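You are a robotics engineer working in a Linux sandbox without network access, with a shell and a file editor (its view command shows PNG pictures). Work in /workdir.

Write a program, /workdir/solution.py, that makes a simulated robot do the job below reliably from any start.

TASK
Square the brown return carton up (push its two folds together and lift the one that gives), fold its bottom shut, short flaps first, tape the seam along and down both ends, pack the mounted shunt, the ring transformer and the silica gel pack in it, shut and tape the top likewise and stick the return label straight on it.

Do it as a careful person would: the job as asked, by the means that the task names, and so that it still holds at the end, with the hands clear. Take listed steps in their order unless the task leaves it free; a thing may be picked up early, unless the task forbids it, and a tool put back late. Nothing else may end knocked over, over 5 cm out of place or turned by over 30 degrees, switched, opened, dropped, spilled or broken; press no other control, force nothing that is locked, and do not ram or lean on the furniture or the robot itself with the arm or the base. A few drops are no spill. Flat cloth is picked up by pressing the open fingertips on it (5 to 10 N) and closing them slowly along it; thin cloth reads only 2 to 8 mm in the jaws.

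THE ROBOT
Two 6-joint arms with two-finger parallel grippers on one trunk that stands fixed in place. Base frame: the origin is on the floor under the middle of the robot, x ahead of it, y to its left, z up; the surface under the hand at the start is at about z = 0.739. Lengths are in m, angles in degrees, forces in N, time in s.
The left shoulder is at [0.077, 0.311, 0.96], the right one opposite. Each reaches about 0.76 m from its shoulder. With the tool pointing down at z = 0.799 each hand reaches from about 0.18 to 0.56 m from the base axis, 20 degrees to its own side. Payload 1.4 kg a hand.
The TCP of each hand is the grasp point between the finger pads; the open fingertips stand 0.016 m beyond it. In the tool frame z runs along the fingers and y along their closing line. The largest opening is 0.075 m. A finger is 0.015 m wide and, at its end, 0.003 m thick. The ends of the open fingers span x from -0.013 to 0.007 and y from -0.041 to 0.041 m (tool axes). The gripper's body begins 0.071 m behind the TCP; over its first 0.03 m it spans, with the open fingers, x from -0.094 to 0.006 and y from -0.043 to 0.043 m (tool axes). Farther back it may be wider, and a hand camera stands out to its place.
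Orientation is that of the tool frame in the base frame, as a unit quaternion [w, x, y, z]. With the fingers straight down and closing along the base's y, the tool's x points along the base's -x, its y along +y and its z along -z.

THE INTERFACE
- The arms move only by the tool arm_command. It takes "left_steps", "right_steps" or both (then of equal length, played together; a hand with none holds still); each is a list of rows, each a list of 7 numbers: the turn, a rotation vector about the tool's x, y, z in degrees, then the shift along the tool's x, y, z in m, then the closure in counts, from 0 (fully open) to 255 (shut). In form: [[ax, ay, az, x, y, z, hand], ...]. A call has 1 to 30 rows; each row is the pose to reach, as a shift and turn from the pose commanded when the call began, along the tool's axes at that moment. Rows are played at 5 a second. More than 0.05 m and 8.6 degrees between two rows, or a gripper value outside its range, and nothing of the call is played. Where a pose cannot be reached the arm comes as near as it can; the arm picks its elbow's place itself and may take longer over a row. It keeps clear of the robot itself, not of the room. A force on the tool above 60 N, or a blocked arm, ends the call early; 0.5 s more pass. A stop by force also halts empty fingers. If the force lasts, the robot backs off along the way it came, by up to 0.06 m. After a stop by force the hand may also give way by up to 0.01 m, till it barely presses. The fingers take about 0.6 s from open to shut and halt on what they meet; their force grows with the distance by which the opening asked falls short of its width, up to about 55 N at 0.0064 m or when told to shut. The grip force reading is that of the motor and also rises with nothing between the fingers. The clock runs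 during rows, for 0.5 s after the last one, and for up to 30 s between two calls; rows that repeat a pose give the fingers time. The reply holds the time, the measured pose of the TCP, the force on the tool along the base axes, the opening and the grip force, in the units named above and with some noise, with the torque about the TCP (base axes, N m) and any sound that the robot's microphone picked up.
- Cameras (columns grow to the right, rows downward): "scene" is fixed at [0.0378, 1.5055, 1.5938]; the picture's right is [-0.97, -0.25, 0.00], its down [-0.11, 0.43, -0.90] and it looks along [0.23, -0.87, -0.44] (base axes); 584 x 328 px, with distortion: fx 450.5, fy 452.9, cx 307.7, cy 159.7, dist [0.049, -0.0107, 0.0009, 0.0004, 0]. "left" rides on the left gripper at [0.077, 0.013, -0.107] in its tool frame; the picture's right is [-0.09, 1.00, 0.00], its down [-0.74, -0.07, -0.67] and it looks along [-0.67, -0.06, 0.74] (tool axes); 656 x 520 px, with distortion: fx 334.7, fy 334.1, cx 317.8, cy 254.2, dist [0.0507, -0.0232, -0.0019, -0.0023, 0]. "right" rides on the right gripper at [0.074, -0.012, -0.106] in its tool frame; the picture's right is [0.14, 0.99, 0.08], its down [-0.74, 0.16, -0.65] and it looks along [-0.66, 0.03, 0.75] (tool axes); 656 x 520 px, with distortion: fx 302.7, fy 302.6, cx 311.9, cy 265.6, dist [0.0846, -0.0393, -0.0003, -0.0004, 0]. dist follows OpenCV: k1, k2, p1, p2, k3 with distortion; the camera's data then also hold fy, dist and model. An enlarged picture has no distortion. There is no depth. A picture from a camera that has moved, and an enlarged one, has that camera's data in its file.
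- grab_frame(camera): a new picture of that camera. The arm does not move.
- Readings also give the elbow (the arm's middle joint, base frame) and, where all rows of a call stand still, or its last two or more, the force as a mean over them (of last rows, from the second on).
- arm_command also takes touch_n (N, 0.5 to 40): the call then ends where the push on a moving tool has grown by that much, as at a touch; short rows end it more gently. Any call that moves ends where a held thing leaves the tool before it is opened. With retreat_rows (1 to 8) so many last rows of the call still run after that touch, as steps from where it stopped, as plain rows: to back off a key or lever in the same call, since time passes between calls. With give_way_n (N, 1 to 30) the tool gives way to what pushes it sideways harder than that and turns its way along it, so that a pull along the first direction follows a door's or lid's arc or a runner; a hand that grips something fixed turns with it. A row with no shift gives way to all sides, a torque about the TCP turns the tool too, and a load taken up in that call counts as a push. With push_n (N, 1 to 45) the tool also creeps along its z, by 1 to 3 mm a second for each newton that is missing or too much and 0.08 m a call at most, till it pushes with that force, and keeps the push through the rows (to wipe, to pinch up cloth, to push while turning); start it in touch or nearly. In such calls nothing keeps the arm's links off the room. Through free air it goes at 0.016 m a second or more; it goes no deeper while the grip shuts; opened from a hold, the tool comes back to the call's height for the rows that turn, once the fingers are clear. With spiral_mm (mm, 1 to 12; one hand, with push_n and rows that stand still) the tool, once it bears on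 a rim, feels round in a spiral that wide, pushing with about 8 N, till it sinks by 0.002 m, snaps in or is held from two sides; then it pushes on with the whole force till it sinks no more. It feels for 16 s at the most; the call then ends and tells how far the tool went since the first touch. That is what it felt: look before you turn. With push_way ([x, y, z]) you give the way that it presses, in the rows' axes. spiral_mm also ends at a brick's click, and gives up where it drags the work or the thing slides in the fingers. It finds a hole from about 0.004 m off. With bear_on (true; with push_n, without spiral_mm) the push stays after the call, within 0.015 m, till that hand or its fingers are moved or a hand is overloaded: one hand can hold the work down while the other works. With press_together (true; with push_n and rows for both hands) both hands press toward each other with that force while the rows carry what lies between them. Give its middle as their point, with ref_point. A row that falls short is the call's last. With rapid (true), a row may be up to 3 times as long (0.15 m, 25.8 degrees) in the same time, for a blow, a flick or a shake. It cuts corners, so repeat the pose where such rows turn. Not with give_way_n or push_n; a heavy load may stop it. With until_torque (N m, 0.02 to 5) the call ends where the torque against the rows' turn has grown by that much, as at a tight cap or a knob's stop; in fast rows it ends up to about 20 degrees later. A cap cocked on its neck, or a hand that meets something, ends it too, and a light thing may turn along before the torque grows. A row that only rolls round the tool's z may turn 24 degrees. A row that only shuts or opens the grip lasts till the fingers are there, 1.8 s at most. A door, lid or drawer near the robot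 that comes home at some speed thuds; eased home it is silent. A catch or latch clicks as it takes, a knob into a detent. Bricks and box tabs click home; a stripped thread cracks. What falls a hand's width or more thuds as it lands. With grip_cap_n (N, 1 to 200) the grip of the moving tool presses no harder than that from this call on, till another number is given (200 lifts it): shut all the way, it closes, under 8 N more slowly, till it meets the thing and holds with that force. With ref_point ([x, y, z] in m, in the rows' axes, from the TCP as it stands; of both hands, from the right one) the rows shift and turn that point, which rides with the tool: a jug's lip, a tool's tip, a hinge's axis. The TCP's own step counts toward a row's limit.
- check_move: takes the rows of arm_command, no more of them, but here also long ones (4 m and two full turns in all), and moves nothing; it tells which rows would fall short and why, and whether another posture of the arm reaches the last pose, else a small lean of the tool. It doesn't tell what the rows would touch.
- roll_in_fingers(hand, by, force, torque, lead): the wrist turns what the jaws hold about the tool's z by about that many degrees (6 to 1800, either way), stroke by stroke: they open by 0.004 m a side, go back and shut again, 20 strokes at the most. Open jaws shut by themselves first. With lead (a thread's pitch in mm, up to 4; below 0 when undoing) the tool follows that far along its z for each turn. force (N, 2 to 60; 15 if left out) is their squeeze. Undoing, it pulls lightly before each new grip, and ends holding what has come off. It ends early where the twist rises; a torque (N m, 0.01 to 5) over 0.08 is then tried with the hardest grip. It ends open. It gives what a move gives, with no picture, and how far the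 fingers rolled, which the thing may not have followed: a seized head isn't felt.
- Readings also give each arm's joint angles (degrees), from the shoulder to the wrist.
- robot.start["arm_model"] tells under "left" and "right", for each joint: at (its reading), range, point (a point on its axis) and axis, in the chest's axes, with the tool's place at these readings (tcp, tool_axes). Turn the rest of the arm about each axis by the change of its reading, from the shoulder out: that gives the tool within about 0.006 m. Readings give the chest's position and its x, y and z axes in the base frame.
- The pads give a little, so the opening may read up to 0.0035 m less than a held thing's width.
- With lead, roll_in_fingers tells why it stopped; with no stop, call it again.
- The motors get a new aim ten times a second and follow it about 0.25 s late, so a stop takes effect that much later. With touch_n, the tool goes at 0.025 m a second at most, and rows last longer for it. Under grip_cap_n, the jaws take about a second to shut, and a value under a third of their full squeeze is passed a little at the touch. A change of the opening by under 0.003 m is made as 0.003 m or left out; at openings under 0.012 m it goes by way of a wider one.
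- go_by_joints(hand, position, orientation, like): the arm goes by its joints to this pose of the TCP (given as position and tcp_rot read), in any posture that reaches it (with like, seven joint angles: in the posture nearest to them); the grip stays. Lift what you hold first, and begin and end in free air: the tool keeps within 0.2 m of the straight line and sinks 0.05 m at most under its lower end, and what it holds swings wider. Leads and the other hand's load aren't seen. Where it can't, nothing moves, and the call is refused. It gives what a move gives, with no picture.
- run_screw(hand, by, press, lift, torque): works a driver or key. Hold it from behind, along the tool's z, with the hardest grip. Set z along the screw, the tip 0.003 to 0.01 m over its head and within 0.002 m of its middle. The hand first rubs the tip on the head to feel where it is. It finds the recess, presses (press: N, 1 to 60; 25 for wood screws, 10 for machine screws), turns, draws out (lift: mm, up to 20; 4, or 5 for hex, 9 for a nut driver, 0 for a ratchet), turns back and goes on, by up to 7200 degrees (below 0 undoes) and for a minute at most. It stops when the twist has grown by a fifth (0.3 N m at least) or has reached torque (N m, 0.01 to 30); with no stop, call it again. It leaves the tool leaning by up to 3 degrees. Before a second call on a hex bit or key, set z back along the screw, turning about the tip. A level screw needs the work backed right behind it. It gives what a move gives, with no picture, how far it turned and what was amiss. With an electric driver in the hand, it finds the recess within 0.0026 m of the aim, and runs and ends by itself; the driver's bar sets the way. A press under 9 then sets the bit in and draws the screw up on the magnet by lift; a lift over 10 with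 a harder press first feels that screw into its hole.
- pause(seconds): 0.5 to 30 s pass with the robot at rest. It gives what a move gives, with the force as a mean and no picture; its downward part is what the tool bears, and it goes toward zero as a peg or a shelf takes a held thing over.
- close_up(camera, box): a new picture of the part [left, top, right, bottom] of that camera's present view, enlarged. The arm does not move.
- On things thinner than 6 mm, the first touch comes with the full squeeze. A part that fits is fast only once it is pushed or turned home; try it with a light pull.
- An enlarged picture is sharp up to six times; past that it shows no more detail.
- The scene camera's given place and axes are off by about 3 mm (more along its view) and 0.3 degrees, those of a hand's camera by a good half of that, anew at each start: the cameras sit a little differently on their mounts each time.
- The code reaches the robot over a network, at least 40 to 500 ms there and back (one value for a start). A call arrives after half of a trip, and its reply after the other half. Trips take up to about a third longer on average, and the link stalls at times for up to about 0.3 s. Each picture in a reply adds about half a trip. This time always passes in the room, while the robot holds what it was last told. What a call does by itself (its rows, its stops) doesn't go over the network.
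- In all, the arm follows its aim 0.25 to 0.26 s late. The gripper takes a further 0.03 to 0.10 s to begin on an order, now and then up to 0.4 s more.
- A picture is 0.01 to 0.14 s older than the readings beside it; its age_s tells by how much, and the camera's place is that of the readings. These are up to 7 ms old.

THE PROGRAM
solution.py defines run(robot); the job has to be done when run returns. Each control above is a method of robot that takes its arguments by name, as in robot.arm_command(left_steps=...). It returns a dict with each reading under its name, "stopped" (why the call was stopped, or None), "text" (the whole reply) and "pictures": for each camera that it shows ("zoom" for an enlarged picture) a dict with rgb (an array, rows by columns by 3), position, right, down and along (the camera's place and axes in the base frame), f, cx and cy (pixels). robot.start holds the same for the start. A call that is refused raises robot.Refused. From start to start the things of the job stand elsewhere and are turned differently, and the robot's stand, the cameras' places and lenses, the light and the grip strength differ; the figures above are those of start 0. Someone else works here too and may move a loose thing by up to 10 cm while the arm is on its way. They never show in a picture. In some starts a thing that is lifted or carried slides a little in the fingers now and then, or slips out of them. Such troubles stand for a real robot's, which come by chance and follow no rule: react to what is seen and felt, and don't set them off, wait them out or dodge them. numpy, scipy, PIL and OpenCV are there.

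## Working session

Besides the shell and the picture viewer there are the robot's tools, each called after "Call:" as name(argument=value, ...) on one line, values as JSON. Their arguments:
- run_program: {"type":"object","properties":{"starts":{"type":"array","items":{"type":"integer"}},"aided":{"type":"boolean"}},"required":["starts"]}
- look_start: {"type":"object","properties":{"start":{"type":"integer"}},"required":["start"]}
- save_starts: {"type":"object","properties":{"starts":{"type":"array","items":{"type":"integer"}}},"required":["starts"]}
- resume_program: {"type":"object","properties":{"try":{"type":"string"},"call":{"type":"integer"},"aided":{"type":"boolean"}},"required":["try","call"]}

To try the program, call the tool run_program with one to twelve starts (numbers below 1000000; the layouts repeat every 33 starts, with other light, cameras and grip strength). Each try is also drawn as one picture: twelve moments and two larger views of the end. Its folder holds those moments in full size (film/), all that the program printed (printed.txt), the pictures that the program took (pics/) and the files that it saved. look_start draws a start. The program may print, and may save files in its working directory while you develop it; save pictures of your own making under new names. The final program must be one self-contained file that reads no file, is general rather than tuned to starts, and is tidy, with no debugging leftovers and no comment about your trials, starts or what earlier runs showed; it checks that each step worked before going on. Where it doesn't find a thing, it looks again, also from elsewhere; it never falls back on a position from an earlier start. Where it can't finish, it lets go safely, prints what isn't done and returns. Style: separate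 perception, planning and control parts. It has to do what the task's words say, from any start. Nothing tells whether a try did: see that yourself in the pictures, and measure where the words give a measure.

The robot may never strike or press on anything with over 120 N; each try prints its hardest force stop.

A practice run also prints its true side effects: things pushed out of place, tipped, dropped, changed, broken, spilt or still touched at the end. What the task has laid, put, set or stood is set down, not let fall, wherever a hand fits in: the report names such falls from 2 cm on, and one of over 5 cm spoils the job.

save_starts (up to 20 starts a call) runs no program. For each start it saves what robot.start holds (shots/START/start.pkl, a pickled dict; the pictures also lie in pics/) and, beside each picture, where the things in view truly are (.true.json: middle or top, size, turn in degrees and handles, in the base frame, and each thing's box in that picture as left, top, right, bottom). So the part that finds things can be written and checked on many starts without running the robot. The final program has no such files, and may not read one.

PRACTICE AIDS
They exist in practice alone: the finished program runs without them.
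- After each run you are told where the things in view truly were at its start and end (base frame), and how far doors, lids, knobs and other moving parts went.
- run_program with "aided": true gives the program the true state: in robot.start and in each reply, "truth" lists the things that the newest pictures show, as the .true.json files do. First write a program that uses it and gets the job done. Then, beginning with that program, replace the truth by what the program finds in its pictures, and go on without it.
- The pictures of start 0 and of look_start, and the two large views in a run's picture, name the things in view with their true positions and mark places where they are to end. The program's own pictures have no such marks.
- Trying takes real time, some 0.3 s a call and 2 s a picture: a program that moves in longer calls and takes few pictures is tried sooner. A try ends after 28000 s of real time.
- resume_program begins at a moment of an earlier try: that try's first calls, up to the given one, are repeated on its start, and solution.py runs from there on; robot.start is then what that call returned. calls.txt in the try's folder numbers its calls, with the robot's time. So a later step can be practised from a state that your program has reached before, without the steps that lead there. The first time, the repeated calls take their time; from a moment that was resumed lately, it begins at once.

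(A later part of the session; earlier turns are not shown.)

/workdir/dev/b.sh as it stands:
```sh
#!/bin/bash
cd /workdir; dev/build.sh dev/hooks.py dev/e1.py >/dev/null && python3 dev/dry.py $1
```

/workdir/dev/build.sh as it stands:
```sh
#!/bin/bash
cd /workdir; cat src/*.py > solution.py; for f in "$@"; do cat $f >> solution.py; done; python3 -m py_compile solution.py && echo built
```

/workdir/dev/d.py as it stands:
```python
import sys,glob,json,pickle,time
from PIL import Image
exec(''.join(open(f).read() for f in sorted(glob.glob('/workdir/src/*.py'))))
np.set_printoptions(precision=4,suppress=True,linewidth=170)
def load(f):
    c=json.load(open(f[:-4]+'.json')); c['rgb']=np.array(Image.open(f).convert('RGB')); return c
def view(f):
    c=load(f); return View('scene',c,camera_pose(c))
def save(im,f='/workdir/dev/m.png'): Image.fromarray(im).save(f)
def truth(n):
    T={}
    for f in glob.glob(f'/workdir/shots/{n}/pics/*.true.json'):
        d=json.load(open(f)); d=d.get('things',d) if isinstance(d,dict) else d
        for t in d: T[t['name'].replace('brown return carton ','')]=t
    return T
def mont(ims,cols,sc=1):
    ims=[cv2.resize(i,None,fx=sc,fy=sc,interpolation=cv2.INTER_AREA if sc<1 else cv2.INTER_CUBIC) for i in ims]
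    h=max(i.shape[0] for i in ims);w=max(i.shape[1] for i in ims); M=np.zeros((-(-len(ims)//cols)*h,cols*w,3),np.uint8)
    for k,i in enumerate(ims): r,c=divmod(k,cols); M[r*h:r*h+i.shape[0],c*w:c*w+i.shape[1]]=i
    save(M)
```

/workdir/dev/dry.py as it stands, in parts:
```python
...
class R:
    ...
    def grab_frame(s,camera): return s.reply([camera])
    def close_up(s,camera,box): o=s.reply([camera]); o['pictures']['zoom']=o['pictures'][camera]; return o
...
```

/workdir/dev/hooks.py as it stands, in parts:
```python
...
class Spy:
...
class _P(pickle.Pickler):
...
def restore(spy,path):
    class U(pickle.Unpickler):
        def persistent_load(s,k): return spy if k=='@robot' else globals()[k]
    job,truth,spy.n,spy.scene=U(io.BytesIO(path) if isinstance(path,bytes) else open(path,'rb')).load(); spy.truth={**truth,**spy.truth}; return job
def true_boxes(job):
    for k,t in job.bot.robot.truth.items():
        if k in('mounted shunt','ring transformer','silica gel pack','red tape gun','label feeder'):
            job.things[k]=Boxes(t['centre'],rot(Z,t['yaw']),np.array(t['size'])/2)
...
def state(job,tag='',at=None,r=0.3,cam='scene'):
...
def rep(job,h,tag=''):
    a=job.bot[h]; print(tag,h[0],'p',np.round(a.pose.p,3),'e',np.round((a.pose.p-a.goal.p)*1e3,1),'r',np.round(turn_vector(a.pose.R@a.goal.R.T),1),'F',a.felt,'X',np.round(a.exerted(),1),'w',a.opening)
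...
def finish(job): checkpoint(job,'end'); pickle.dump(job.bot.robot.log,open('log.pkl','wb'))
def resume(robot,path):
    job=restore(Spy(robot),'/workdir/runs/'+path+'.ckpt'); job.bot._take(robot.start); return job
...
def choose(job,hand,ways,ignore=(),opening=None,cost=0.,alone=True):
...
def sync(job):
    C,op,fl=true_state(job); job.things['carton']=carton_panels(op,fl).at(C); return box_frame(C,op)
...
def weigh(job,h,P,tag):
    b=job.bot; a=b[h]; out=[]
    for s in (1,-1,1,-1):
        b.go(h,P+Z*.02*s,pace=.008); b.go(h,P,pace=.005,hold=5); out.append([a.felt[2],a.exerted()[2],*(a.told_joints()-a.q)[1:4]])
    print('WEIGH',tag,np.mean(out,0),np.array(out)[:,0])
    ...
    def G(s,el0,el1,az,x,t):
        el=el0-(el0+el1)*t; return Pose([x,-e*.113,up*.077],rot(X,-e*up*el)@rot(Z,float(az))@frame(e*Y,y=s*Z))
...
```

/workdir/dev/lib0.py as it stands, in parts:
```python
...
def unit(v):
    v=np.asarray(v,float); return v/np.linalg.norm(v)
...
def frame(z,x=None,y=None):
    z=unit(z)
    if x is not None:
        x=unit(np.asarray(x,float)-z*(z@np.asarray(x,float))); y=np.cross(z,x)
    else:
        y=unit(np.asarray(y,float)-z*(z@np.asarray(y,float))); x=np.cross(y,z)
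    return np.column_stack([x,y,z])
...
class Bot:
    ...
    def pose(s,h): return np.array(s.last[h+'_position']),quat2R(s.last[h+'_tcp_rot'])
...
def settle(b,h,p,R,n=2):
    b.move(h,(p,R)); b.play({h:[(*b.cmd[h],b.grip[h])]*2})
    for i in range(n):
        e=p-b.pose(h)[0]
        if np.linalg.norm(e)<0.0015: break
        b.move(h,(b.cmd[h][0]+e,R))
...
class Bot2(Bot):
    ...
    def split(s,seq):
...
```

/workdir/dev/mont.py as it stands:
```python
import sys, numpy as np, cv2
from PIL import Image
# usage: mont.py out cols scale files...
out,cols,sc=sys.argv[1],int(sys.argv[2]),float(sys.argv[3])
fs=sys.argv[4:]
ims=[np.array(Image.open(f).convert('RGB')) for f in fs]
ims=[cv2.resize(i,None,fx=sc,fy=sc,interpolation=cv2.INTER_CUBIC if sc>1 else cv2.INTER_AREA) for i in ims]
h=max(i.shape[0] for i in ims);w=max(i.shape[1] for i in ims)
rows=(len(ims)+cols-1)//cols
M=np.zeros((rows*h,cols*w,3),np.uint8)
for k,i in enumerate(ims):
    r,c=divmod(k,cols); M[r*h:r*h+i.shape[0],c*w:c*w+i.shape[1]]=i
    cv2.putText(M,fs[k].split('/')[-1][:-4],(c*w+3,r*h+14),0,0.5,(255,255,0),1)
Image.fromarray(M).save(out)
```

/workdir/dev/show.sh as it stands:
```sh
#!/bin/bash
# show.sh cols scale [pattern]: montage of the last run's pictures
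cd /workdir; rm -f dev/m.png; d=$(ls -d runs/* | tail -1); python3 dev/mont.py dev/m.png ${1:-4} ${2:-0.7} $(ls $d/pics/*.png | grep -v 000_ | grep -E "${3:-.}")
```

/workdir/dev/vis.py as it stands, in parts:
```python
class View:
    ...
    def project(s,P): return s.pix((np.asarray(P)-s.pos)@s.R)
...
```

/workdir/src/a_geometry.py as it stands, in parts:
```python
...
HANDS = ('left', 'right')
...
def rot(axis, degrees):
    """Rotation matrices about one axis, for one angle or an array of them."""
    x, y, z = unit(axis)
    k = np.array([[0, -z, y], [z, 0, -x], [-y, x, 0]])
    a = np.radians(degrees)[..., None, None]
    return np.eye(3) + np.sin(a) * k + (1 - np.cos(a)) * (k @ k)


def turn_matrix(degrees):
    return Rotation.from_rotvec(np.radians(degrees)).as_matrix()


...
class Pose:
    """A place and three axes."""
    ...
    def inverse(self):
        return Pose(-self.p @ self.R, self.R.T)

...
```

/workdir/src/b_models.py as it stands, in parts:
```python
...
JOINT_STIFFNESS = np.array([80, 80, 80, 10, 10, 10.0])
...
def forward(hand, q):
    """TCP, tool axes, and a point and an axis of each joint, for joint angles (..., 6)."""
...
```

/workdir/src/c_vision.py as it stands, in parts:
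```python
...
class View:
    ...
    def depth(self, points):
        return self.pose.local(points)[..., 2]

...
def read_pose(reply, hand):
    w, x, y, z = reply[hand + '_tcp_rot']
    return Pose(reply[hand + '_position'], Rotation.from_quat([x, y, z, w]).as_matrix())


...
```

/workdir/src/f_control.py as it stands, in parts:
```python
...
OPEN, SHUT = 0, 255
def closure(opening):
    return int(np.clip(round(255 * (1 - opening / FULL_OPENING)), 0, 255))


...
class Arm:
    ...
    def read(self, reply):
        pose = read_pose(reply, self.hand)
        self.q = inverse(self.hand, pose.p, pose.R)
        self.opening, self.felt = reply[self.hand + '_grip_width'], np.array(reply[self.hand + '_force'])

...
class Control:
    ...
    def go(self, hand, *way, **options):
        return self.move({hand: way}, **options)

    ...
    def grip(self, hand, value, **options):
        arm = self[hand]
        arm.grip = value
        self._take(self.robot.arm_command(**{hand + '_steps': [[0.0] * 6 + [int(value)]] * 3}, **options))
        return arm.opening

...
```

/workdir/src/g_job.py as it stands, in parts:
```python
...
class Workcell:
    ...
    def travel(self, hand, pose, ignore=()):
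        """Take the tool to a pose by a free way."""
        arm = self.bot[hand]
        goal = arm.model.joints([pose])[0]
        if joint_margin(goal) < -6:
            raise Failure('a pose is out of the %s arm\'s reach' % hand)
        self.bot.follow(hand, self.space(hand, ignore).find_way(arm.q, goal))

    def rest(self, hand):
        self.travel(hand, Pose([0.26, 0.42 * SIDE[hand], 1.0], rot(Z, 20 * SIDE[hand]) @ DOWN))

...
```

View /workdir/dev/m.png

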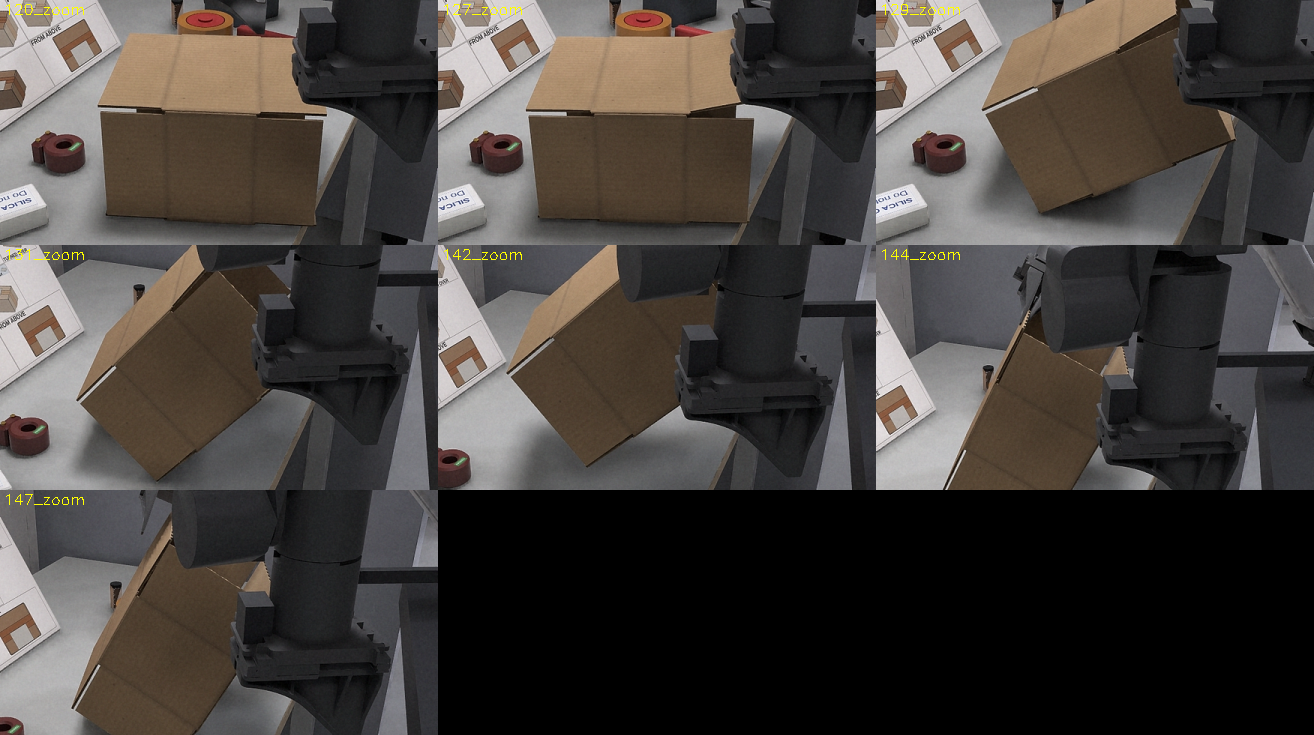

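```bash
cd /workdir
cat > dev/t.py <<'E'
exec(open('/workdir/dev/d.py').read())
res=[]
for n in range(33):
    for f in glob.glob(f'/workdir/shots/{n}/pics/*.true.json'):
        for t in json.load(open(f))['things']:
            if t['name']=='red tape gun':
                b=t['box']; 
                if b[0]>3 and b[1]>3 and b[2]<650 and b[3]<515: res.append(((b[2]-b[0])*(b[3]-b[1]),f,b))
res.sort(reverse=True); ims=[]
for a,f,b in res[:6]:
    print(f,b); im=load(f.replace('.true.json','.png'))['rgb']; b=[int(x) for x in b]; c=im[max(0,b[1]-10):b[3]+10,max(0,b[0]-10):b[2]+10]; s=420/max(c.shape[:2]); ims.append(cv2.resize(c,None,fx=s,fy=s,interpolation=cv2.INTER_CUBIC))
mont(ims,3)
print(truth(9)['red tape gun']); print(truth(9).keys()); print(truth(9)['return label'])
E
python3 dev/t.py
```

```text
Traceback (most recent call last):
  File "/workdir/dev/t.py", line 7, in <module>
    b=t['box'];
      ~^^^^^^^
KeyError: 'box'
```

View /workdir/dev/m.png

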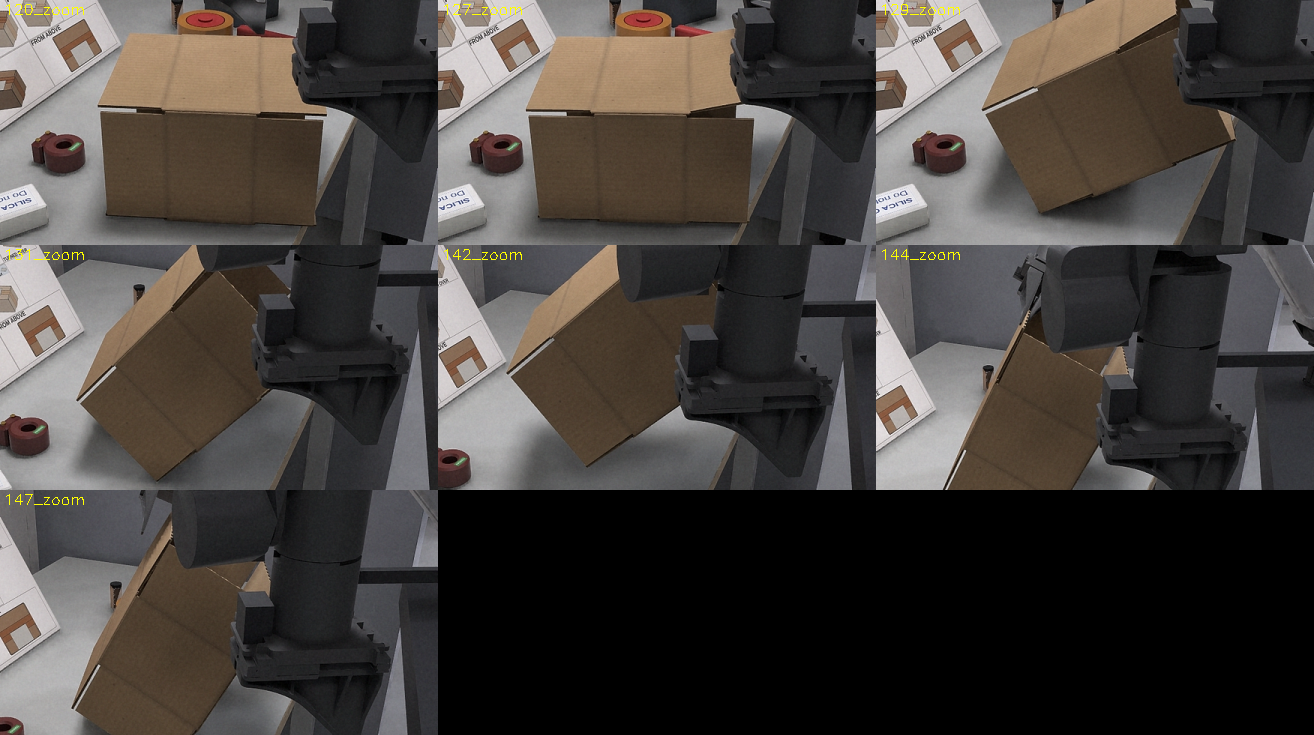

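```bash
cd /workdir && rm dev/m.png; python3 -c "
import json
d=json.load(open('shots/9/pics/000_right.true.json'))
for t in d['things']:
    if 'carton' not in t['name']: print(t)
print([k for k in d])
"; ls pics | head -30
```

```text
{'name': 'mounted shunt', 'centre': [0.491, 0.417, 0.76], 'size': [0.116, 0.033, 0.029], 'yaw': -88.0, 'tilt': 0, 'foot_top_z': [0.746, 0.775], 'box': [641, 270, 661, 295]}
{'name': 'ring transformer', 'centre': [0.707, 0.185, 0.764], 'size': [0.056, 0.072, 0.037], 'yaw': -98.0, 'tilt': 0, 'foot_top_z': [0.746, 0.783]}
{'name': 'silica gel pack', 'centre': [0.705, 0.329, 0.761], 'size': [0.09, 0.055, 0.03], 'yaw': 49.0, 'tilt': 0, 'foot_top_z': [0.746, 0.776], 'box': [538, 350, 580, 398]}
{'name': 'return label', 'centre': [0.583, -0.429, 0.821], 'size': [0.076, 0.114, 0.0], 'yaw': -127.0, 'tilt': 0, 'foot_top_z': [0.82, 0.822], 'box': [1, 305, 92, 374]}
{'name': 'red tape gun', 'centre': [0.594, -0.266, 0.775], 'size': [0.307, 0.125, 0.058], 'yaw': -14.0, 'tilt': 0, 'foot_top_z': [0.746, 0.804], 'handles': [[0.499, -0.259, 0.775]], 'box': [169, 231, 238, 340]}
['time_s', 'things']
```

```bash
cd /workdir && sed -i "s/if t\['name'\]=='red tape gun':/if t['name']=='red tape gun' and 'box' in t:/; s/res\[:6\]/res[:3]/; \$d" dev/t.py && python3 dev/t.py
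```

```text
/workdir/shots/32/pics/000_right.true.json [6, 61, 197, 338]
/workdir/shots/25/pics/000_right.true.json [17, 81, 227, 288]
/workdir/shots/23/pics/000_right.true.json [43, 54, 205, 308]
```

View /workdir/dev/m.png

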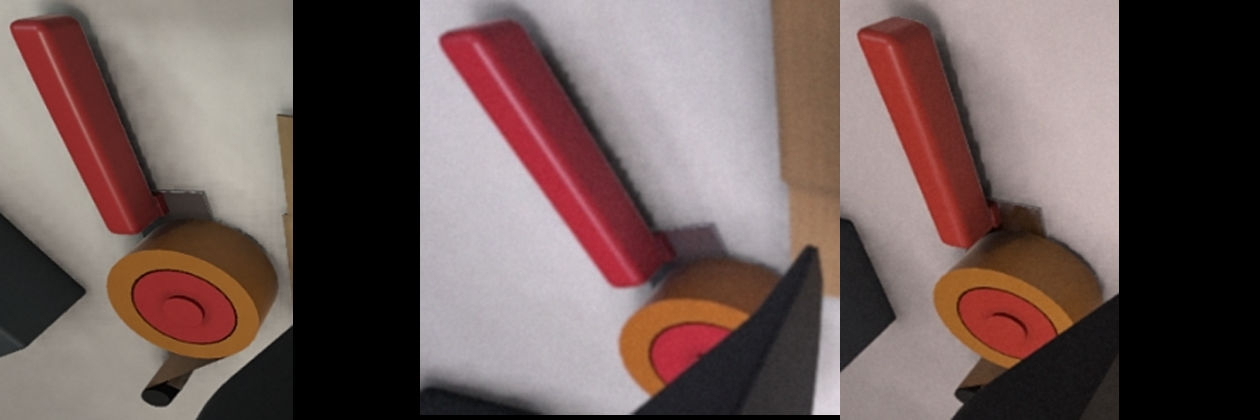

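```bash
cd /workdir && cat > dev/t.py <<'E'
exec(open('/workdir/dev/d.py').read())
for n in range(33):
    T=truth(n); s='%2d'%n
    for k in ('brown return carton','red tape gun','return label','mounted shunt','ring transformer','silica gel pack'):
        t=T.get(k)
        if t is None: s+=' | ?'; continue
        c=t['centre']
        if k[0]=='b': c=Pose(c,rot(Z,t['yaw']))([.075,0,0])
        s+=' |%3d %3d %4d'%(c[0]*100,c[1]*100,t['yaw'])+(' T%d'%t['tilt'] if t['tilt'] else '')
    print(s)
E
python3 dev/t.py
cat > dev/e1.py <<'E'
def gun_truth(job):
    T=job.bot.robot.truth['red tape gun']; return job.gauge*Pose(T['centre'],rot(Z,T['yaw']))
def cam_at(job,h,target,way,dist):
    arm=job.bot[h]; way=unit(way)
    ws=[[Pose(target+dist*way,frame(-way,x=np.array([1,.3,.2]))@rot(Z,float(a))@rot(X,-14.))*arm.model.mount.inverse()] for a in range(0,360,15)]
    job.travel(h,ws[choose(job,h,ws)][0])
def zoom(job,h,target,r):
    v=job.bot.view(h,job.bot.robot.grab_frame(camera=h)['pictures'][h]); u,w=v.project(target); k=v.f[0]*r/v.depth(target)
    job.bot.robot.close_up(camera=h,box=[int(a) for a in(max(0,u-k),max(0,w-k*.8),min(655,u+k),min(519,w+k*.8))])
def gs(job,tag,at=None,r=.25):
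    state(job,tag,at=job.bot['right'].pose.p if at is None else at,r=r); T=job.bot.robot.fresh.get('red tape gun',{}); print('GUN',{k:v for k,v in T.items() if k in('centre','yaw','tilt','handles')}); rep(job,'right')
def run(robot):
    job=resume(robot,'025_start9/sq'); b=job.bot
    job.rest('left'); state(job); B0=sync(job); G=gun_truth(job); h='right'
    nose=G([.12,-.03,0]); b.grip(h,OPEN)
    for way in (Z+.2*G.R@[-1,0,0],G.R@[-.2,1,1.]):
        cam_at(job,h,nose,way,.25); zoom(job,h,nose,.06)
    P=G*Pose([-.055,-.0175,-.003],frame(-Z,x=-X)@rot(Y,-15.))
    b.grip(h,closure(.05)); job.travel(h,P+Z*.07); b.go(h,P,pace=.008); b.settle(h); print(b.grip(h,SHUT)); gs(job,'grip')
    b.go(h,P+Z*.1,pace=.008); gs(job,'lifted'); weigh(job,h,P+Z*.1,'gun'); gs(job,'weighed'); state(job,cam=h)
    finish(job)
E
dev/b.sh
```

```text
 0 | 48  -4  -33 | 46 -39   -5 | ? | 65  19   91 | 55  14  -12 | 43  32  167
 1 | 45  -1 -122 | 49 -31   38 | 45 -47 -136 | 49  32 -120 | 40  36   31 | 63  35 -104
 2 | 46  -2  -73 | 47 -32   48 | 65 -47  -81 | 46  31   64 | 34  30   77 | 56  26 -129
 3 | 51  19  -86 | 49 -19   34 | 60 -32  -83 | 40  46   83 | 26  48  110 | 55  46   89
 4 | 46   1  -79 | 41 -28   10 | 58 -50  -98 | 52  27   79 | 45  35  175 | 72  20   60
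 5 | 49   5  -68 | ? | 62 -45  -85 | 41  38   33 | 56  37 -101 | 75  10   42
 6 | ? | 49 -33  -24 | 40 -56  -84 | 54  31  -90 | 76  17  -79 | 44  25   95
 7 | 38   1  -66 | 45 -25   57 | 56 -42  -83 | 35  33   25 | 49  41   19 | 31  41   34
 8 | 34  14  -85 | 57 -10   26 | 53 -31  -53 | 29  39   98 | 51  25   90 | 52  37 -118
 9 | 50   5  -80 | 59 -26  -14 | 58 -42 -127 | 49  41  -88 | 70  18  -98 | 70  32   49
10 | 44   0  -86 | 46 -29   27 | 57 -42  -86 | 48  29  171 | 60  33 -124 | 62  18 -145
11 | ? | 42 -24  -21 | 42 -41 -123 | 53  41  -20 | 37  33 -128 | 63  33  -95
12 | 42   5  -61 | 51 -24   76 | 64 -43 -119 | 47  35 -162 | 35  32  162 | 62  28   -5
13 | 42   1 -119 | 48 -26   24 | 57 -45  -91 | 44  37 -144 | 55  28   73 | 58  39 -168
14 | 41  -1   -9 | 41 -33  105 | 65 -39 -105 | 40  23 -136 | 53  29  -58 | 25  36 -125
15 | 34   1 -114 | 38 -32   -1 | 46 -48  -99 | 48  46   -1 | 41  30  142 | 54  23 -172
16 | 47  -5  -86 | 39 -31  -29 | 42 -51 -130 | 51  41    4 | 39  26   68 | 55  18  111
17 | 48  -2  -95 | 47 -32   18 | 55 -46  -95 | 60  21   17 | 51  30   81 | 40  25   -6
18 | 44   1 -111 | 52 -28   13 | 48 -44 -100 | 45  48   83 | 53  31  161 | 33  32   -4
19 | 39   0  -81 | 46 -25   23 | 46 -49  -81 | 63  34 -130 | 26  41    2 | 33  31   47
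20 | 48   8   -3 | 53 -18    9 | 67 -36  -66 | 29  32  106 | 44  34  140 | 39  47  -63
21 | 45   2 -118 | 42 -30    8 | 36 -49  -72 | 47  35  151 | 37  28    3 | 69  29  164
22 | 48   0  -68 | 48 -27  -16 | ? | 43  24 -161 | 47  45 -148 | 55  31   55
23 | 43   3 -114 | 44 -26    2 | 47 -45  -92 | 47  31 -121 | 37  36   84 | 27  13   51
24 | 42   9  -84 | 46 -20   20 | 57 -33  -84 | 40  32    6 | 53  47 -177 | 30  49  -82
25 | 34   0  -93 | 47 -25   17 | 64 -41 -107 | 51  27   92 | 40  27  -37 | 39  42   66
26 | 44  10 -104 | 55 -24   -5 | 51 -42  -72 | 49  56 -152 | 45  35  176 | 65  32    1
27 | ? | 32 -42  -23 | 50 -63 -110 | 64   1  -27 | 45  13  120 | 61  12   94
28 | 46  17  -81 | 52 -10    8 | 64 -24  -81 | 65  23   40 | 39  59   90 | 35  42  126
29 | 36   6  -64 | 54 -17   -5 | 64 -36 -107 | 39  39   96 | 51  26  133 | 44  49  173
30 | 40   5  -91 | 40 -28   18 | 62 -37  -86 | 51  29  -19 | 30  29 -113 | 62  39   84
31 | 53   6  -72 | 56 -23   38 | 76 -39  -56 | 54  42 -143 | 38  36   31 | 67  47   23
32 | 46  -9  -98 | 40 -35   -2 | ? | 48  33  -71 | 33  11  143 | 57  34 -117
CHOOSE right 1 of 24 margin 4.3 gap -0.023 [[10.0, 58.0, 51.0, 46.0, 111.0, -114.0], [10.0, 58.0, 51.0, 46.0, 111.0, -114.0]]
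  File "solution.py", line 1087, in run
    cam_at(job,h,nose,way,.25); zoom(job,h,nose,.06)
  File "solution.py", line 1076, in cam_at
    job.travel(h,ws[choose(job,h,ws)][0])
  File "solution.py", line 1021, in choose
    if not len(good): raise Failure('nothing reachable for %s: %.1f'%(hand,m.max()))
sol.Failure: nothing reachable for right: -27.0
```

```bash
cd /workdir && python3 - <<'E'
s=open('dev/e1.py').read()
head,run=s.split('def run(robot):')
open('dev/hooks.py','a').write(head)
open('dev/e1.py','w').write('''def run(robot):
    job=resume(robot,'025_start9/sq'); b=job.bot
    job.rest('left'); state(job); B0=sync(job); G=gun_truth(job); h='right'; del job.things['beyond reach']
    job.hold=Pose([-.055,-.0175,-.003],frame(-Z,x=-X)@rot(Y,-25.)); P=G*job.hold
    b.grip(h,closure(.05)); job.travel(h,P+Z*.07); b.go(h,P,pace=.008); b.settle(h); print(b.grip(h,SHUT)); gs(job,'grip')
    del job.things['red tape gun']; job.gun0=G
    b.go(h,P+Z*.1,pace=.008); gs(job,'lifted')
    G2=Pose([.40,-.1,.97],rot(Z,60.)); P=G2*job.hold; b.go(h,b[h].goal+Z*.1,P)
    weigh(job,h,P,'gun'); gs(job,'weighed'); state(job,cam=h)
    nose=G2([.12,-.03,0])
    for way in (Z*.7+G2.R@[.3,.7,0],G2.R@[.1,1,.1]):
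        try: cam_at(job,'left',nose,way,.2); zoom(job,'left',nose,.06)
        except Failure as e: print('DBG',e)
    state(job,at=nose,r=.1)
    finish(job)
''')
E
dev/b.sh
```

```text
CHOOSE left 11 of 24 margin 21.4 gap 0.112 [[43.0, 35.0, 50.0, 67.0, 102.0, -37.0], [43.0, 35.0, 50.0, 67.0, 102.0, -37.0]]
CHOOSE left 15 of 24 margin 61.7 gap 0.081 [[42.0, 4.0, 113.0, 4.0, 105.0, -6.0], [42.0, 4.0, 113.0, 4.0, 105.0, -6.0]]
DRY OK t=56
```

Call:
resume_program(try="runs/025_start9", call=88, aided=true)

```text
start 9: the program ran to its end; ended at 283 s after 31 calls; force stops 0; side effects: ret gun is still touched; picture: runs/032_start9/film.png
truly, at the start (base frame, m): brown return carton middle [0.489, 0.125, 0.747], turned -80.0 degrees; mounted shunt middle [0.491, 0.417, 0.76], turned -88.0 degrees; brown return carton inside top [0.441, 0.117, 0.824], turned -80.0 degrees; ring transformer middle [0.707, 0.185, 0.764], turned -98.0 degrees; silica gel pack middle [0.705, 0.329, 0.761], turned 49.0 degrees; return label middle [0.583, -0.429, 0.821], turned -127.0 degrees; brown return carton back bottom flap middle [0.423, -0.038, 0.757], turned to 0.0 degrees (shut 90.0, open 0.0); brown return carton left bottom flap middle [0.395, 0.145, 0.754], turned to 0.0 degrees (shut 90.0, open 0.0); brown return carton front bottom flap middle [0.397, 0.109, 0.747], turned to 0.0 degrees (shut 90.0, open 0.0); brown return carton back wall middle [0.515, -0.022, 0.757], turned to 178.0 degrees (shut 90.0, open 0.0); brown return carton left wall middle [0.483, 0.16, 0.754], turned to 2.0 degrees (shut 90.0, open 0.0); brown return carton left top flap middle [0.572, 0.175, 0.754], turned to 0.0 degrees (shut 90.0, open 0.0); brown return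 carton back top flap middle [0.608, -0.006, 0.757], turned to 0.0 degrees (shut 90.0, open 0.0); brown return carton front top flap middle [0.582, 0.142, 0.747], turned to 0.0 degrees (shut 90.0, open 0.0); red tape gun middle [0.594, -0.266, 0.775], turned -14.0 degrees
truly, at the end (base frame, m): mounted shunt middle [0.491, 0.417, 0.76], turned -88.0 degrees; ring transformer middle [0.707, 0.185, 0.764], turned -98.0 degrees; silica gel pack middle [0.705, 0.329, 0.761], turned 49.0 degrees; return label middle [0.583, -0.429, 0.821], turned -127.0 degrees; red tape gun middle [0.39, -0.102, 0.949], turned 60.0 degrees; brown return carton back bottom flap middle [0.401, 0.116, 0.901], turned to 0.0 degrees (shut 90.0, open 0.0); brown return carton back wall middle [0.493, 0.137, 0.901], turned to 92.5 degrees (shut 90.0, open 0.0); brown return carton right bottom flap middle [0.429, 0.011, 0.824], turned to 0.0 degrees (shut 90.0, open 0.0); brown return carton right wall middle [0.517, 0.031, 0.824], turned to 87.5 degrees (shut 90.0, open 0.0); brown return carton back top flap middle [0.584, 0.158, 0.901], turned to 0.0 degrees (shut 90.0, open 0.0); brown return carton right top flap middle [0.604, 0.051, 0.824], turned to -0.0 degrees (shut 90.0, open 0.0); brown return carton left bottom flap middle [0.379, 0.229, 0.824], turned to 0.4 degrees (shut 90.0, open 0.0); brown return carton front bottom flap middle [0.4, 0.123, 0.747], turned to -0.0 degrees (shut 90.0, open 0.0); brown return carton left wall middle [0.467, 0.249, 0.824], turned to 87.5 degrees (shut 90.0, open 0.0); brown return carton left top flap middle [0.555, 0.27, 0.824], turned to 0.0 degrees (shut 90.0, open 0.0); label feeder middle [0.603, -0.445, 0.783], turned -127.0 degrees
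truly, parts that move: brown return carton back bottom flap turns from 90 (shut) to 0 (open) degrees: 0 at the start, 0 to 0 on the way, 0 at the end; brown return carton left bottom flap turns from 90 (shut) to 0 (open) degrees: 0 at the start, 0 to 0.4 on the way, 0.4 at the end; brown return carton front bottom flap turns from 90 (shut) to 0 (open) degrees: 0 at the start, 0 to 0 on the way, -0 at the end; brown return carton back wall turns from 90 (shut) to 0 (open) degrees: 178 at the start, 92.5 to 178 on the way, 92.5 at the end; brown return carton left wall turns from 90 (shut) to 0 (open) degrees: 2 at the start, 2 to 87.5 on the way, 87.5 at the end; brown return carton left top flap turns from 90 (shut) to 0 (open) degrees: 0 at the start, 0 to 0 on the way, 0 at the end; brown return carton back top flap turns from 90 (shut) to 0 (open) degrees: 0 at the start, 0 to 0 on the way, 0 at the end; brown return carton front top flap turns from 90 (shut) to 0 (open) degrees: 0 at the start, 0 to 0.1 on the way, 0.1 at the end
STATE  [0.491, 0.144, 0.747] -77.0 0 Bb=0.0 Fb=-0.0 Lb=0.4 Rb=0.0 Bt=0.0 Ft=0.1 Rt=-0.0 Bw=92.5 Lw=87.5 Rw=87.5
0.0218
STATE grip [0.491, 0.144, 0.747] -77.0 0 Bb=0.0 Lb=0.4 Rb=0.0 Lt=0.0 Rt=-0.0 Bw=92.5 Lw=87.5 Rw=87.5
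GUN {'centre': [0.595, -0.263, 0.775], 'yaw': -14.0, 'tilt': 0, 'handles': [[0.5, -0.257, 0.775]]}
 r p [ 0.531 -0.278  0.768] e [-1.2 -0.2 -2.8] r [-0.3  0.5  0.6] F [ 2.4  0.5 -1. ] X [-0.9  0.3  1.7] w 0.0218
STATE lifted [0.491, 0.144, 0.747] -77.0 0 Bb=0.0 Lb=0.4 Rb=0.0 Lt=0.0 Rt=-0.0 Bw=92.5 Lw=87.5 Rw=87.5
GUN {'centre': [0.574, -0.265, 0.841], 'yaw': -14.0, 'tilt': 6, 'handles': [[0.48, -0.259, 0.851]]}
 r p [ 0.512 -0.278  0.843] e [-21.2  -0.2 -28.6] r [-0.8  6.1  0.7] F [ 0.   0.8 -7. ] X [-0.6  0.4 11.4] w 0.0218
WEIGH gun [-4.7     9.5161 -2.5147 -1.6304 -1.836 ] [-2.5 -6.5 -2.2 -7.6]
STATE weighed [0.491, 0.144, 0.747] -77.0 0 Bb=0.0 Fb=-0.0 Lb=0.4 Rb=0.0 Lt=0.0 Rt=-0.0 Bw=92.5 Lw=87.5 Rw=87.5
GUN {'centre': [0.39, -0.102, 0.949], 'yaw': 60.0, 'tilt': 5, 'handles': [[0.359, -0.192, 0.957]]}
 r p [ 0.376 -0.168  0.948] e [-11.7 -11.9 -19. ] r [-3.9  3.8  0.2] F [ 0.9  1.1 -7.6] X [-1.1  0.8 12.9] w 0.0218
STATE  [0.491, 0.144, 0.747] -77.0 0 Bb=0.0 Fb=-0.0 Lb=0.4 Rb=0.0 Lt=0.0 Rt=-0.0 Bw=92.5 Lw=87.5 Rw=87.5
STATE  None None None Bb=0.0 Fb=-0.0 Lb=0.4 Rb=0.0 Bt=0.0 Lt=0.0 Rt=-0.0 Bw=92.5 Lw=87.5 Rw=87.5
CHECKPOINT end call 119 t 282.7
```

```bash
cd /workdir && dev/show.sh 3 0.7
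```

```text
(no output)
```

View /workdir/dev/m.png

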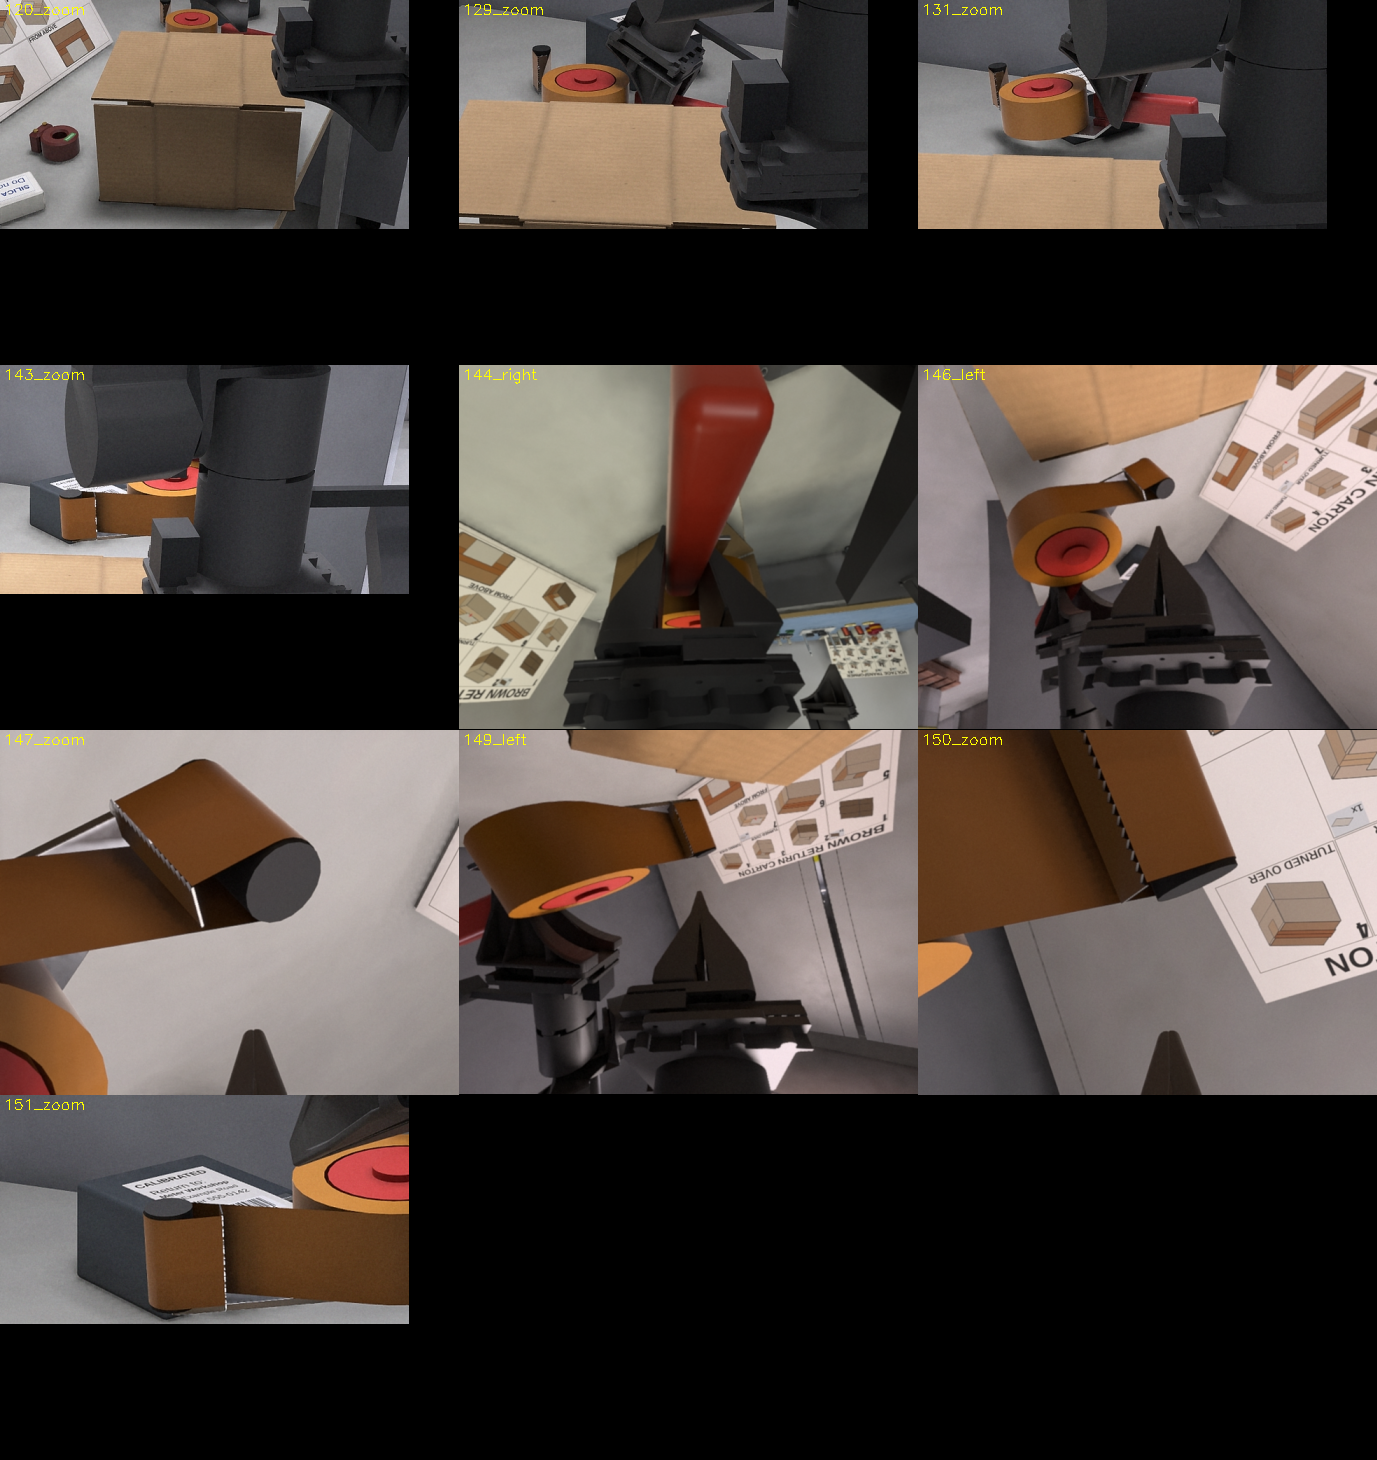

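```bash
cd /workdir && cat > dev/t.py <<'E'
exec(open('/workdir/dev/d.py').read()); exec(open('/workdir/dev/hooks.py').read())
class R: start={}; Refused=Exception
for run in ('031_start9','032_start9'):
  job=restore(Spy(R()),'/workdir/runs/025_start9/sq.ckpt'); log=pickle.load(open(f'runs/{run}/log.pkl','rb'))
  for h in HANDS:
    told=job.bot[h].told; D=[];T=[];Q=[]
    for n,k,kw,o in log:
        if k=='arm_command' and h+'_steps' in kw:
            r=kw[h+'_steps'][-1]; told=told*Pose(r[3:6],turn_matrix(r[:3])); P=read_pose(o,h); q=inverse(h,P.p,P.R); p,_,pts,ax=forward(h,q)
            F=np.array(o[h+'_force']); M=np.array(o[h+'_moment']); tau=((np.cross(p-pts,F)+M)*ax).sum(1); D.append(inverse(h,told.p,told.R)-q); T.append(-tau); Q.append(q)
    D,T=np.array(D),np.array(T)
    if len(D)<6: continue
    print(run,h,[tuple(np.round([np.degrees(1/c[0]),c[1],np.std(np.polyval(c,T[:,j])-D[:,j])],2).tolist()) for j in range(6) for c in [np.polyfit(T[:,j],D[:,j],1)]])
    for d,t,q in list(zip(D,T,Q))[::2]: print(np.round(d[1:4],2),np.round(np.degrees(t/JOINT_STIFFNESS)[1:4],2),np.round(q[1:4]))
E
python3 dev/t.py
```

```text
031_start9 right [(602.58, -0.32, 0.12), (95.67, -0.14, 1.34), (87.48, -0.92, 0.6), (-100.05, 0.37, 1.96), (-244.66, 0.19, 0.6), (137.28, 0.86, 0.58)]
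[ 0.12  1.09 -1.43] [0.48 0.41 0.95] [55. 54. 62.]
[ 0.4  -0.44 -0.12] [0.78 0.74 3.03] [ 28. 142. -64.]
[ 0.71 -0.21  5.22] [1.57 1.05 6.39] [ 32. 131. -63.]
[ 1.26 -1.94  2.95] [-0.03 -0.95 -4.64] [22. 86. 26.]
[-1.7  -0.8  -1.79] [-0.51  0.17  2.12] [14. 82. 32.]
[ 0.67 -2.36 -0.33] [-0.74 -1.74 -9.06] [14. 82. 32.]
[-1.99 -0.28 -2.39] [-0.26  0.82  5.55] [14. 81. 32.]
[ 0.74 -2.42 -0.23] [-0.78 -1.44 -7.11] [14. 82. 32.]
[3.84 2.15 3.93] [3.94 2.59 4.29] [39. 56. 48.]
[-1.51  0.   -1.26] [0.23 0.95 5.52] [15. 75. 36.]
[-1.38 -0.28 -0.67] [0.47 1.51 7.83] [13. 87. 26.]
[ 1.1  -2.14  1.41] [-0.96 -1.83 -9.43] [14. 76. 35.]
[-1.48  0.38 -1.22] [0.2  1.19 6.46] [13. 86. 26.]
032_start9 right [(160.18, -0.26, 0.17), (90.14, -1.22, 0.75), (61.12, -0.35, 0.57), (93.39, -1.29, 1.03), (17.06, -0.99, 0.45), (-49.22, 1.21, 0.29)]
[ 0.12  1.09 -1.43] [0.48 0.41 0.95] [55. 54. 62.]
[ 0.38  1.56 -1.27] [0.72 0.44 0.61] [45. 92. 18.]
[-1.61  0.7   1.07] [0.09 1.15 7.22] [45. 93. 17.]
[-1.66  0.5   0.59] [0.04 0.49 3.18] [45. 93. 18.]
[-2.86 -0.41 -1.32] [-0.74  0.41  6.4 ] [ 10. 100.  54.]
[-2.21 -0.73 -2.47] [-0.77  0.06  3.43] [ 10. 101.  53.]
[-2.76 -2.73 -0.91] [-1.62 -1.42 -2.03] [ 10. 101.  53.]
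[-2.33 -0.59 -2.78] [-0.68  0.31  4.86] [ 10. 100.  54.]
[-2.76 -2.48 -1.18] [-1.88 -1.41 -0.57] [ 10. 101.  54.]
```

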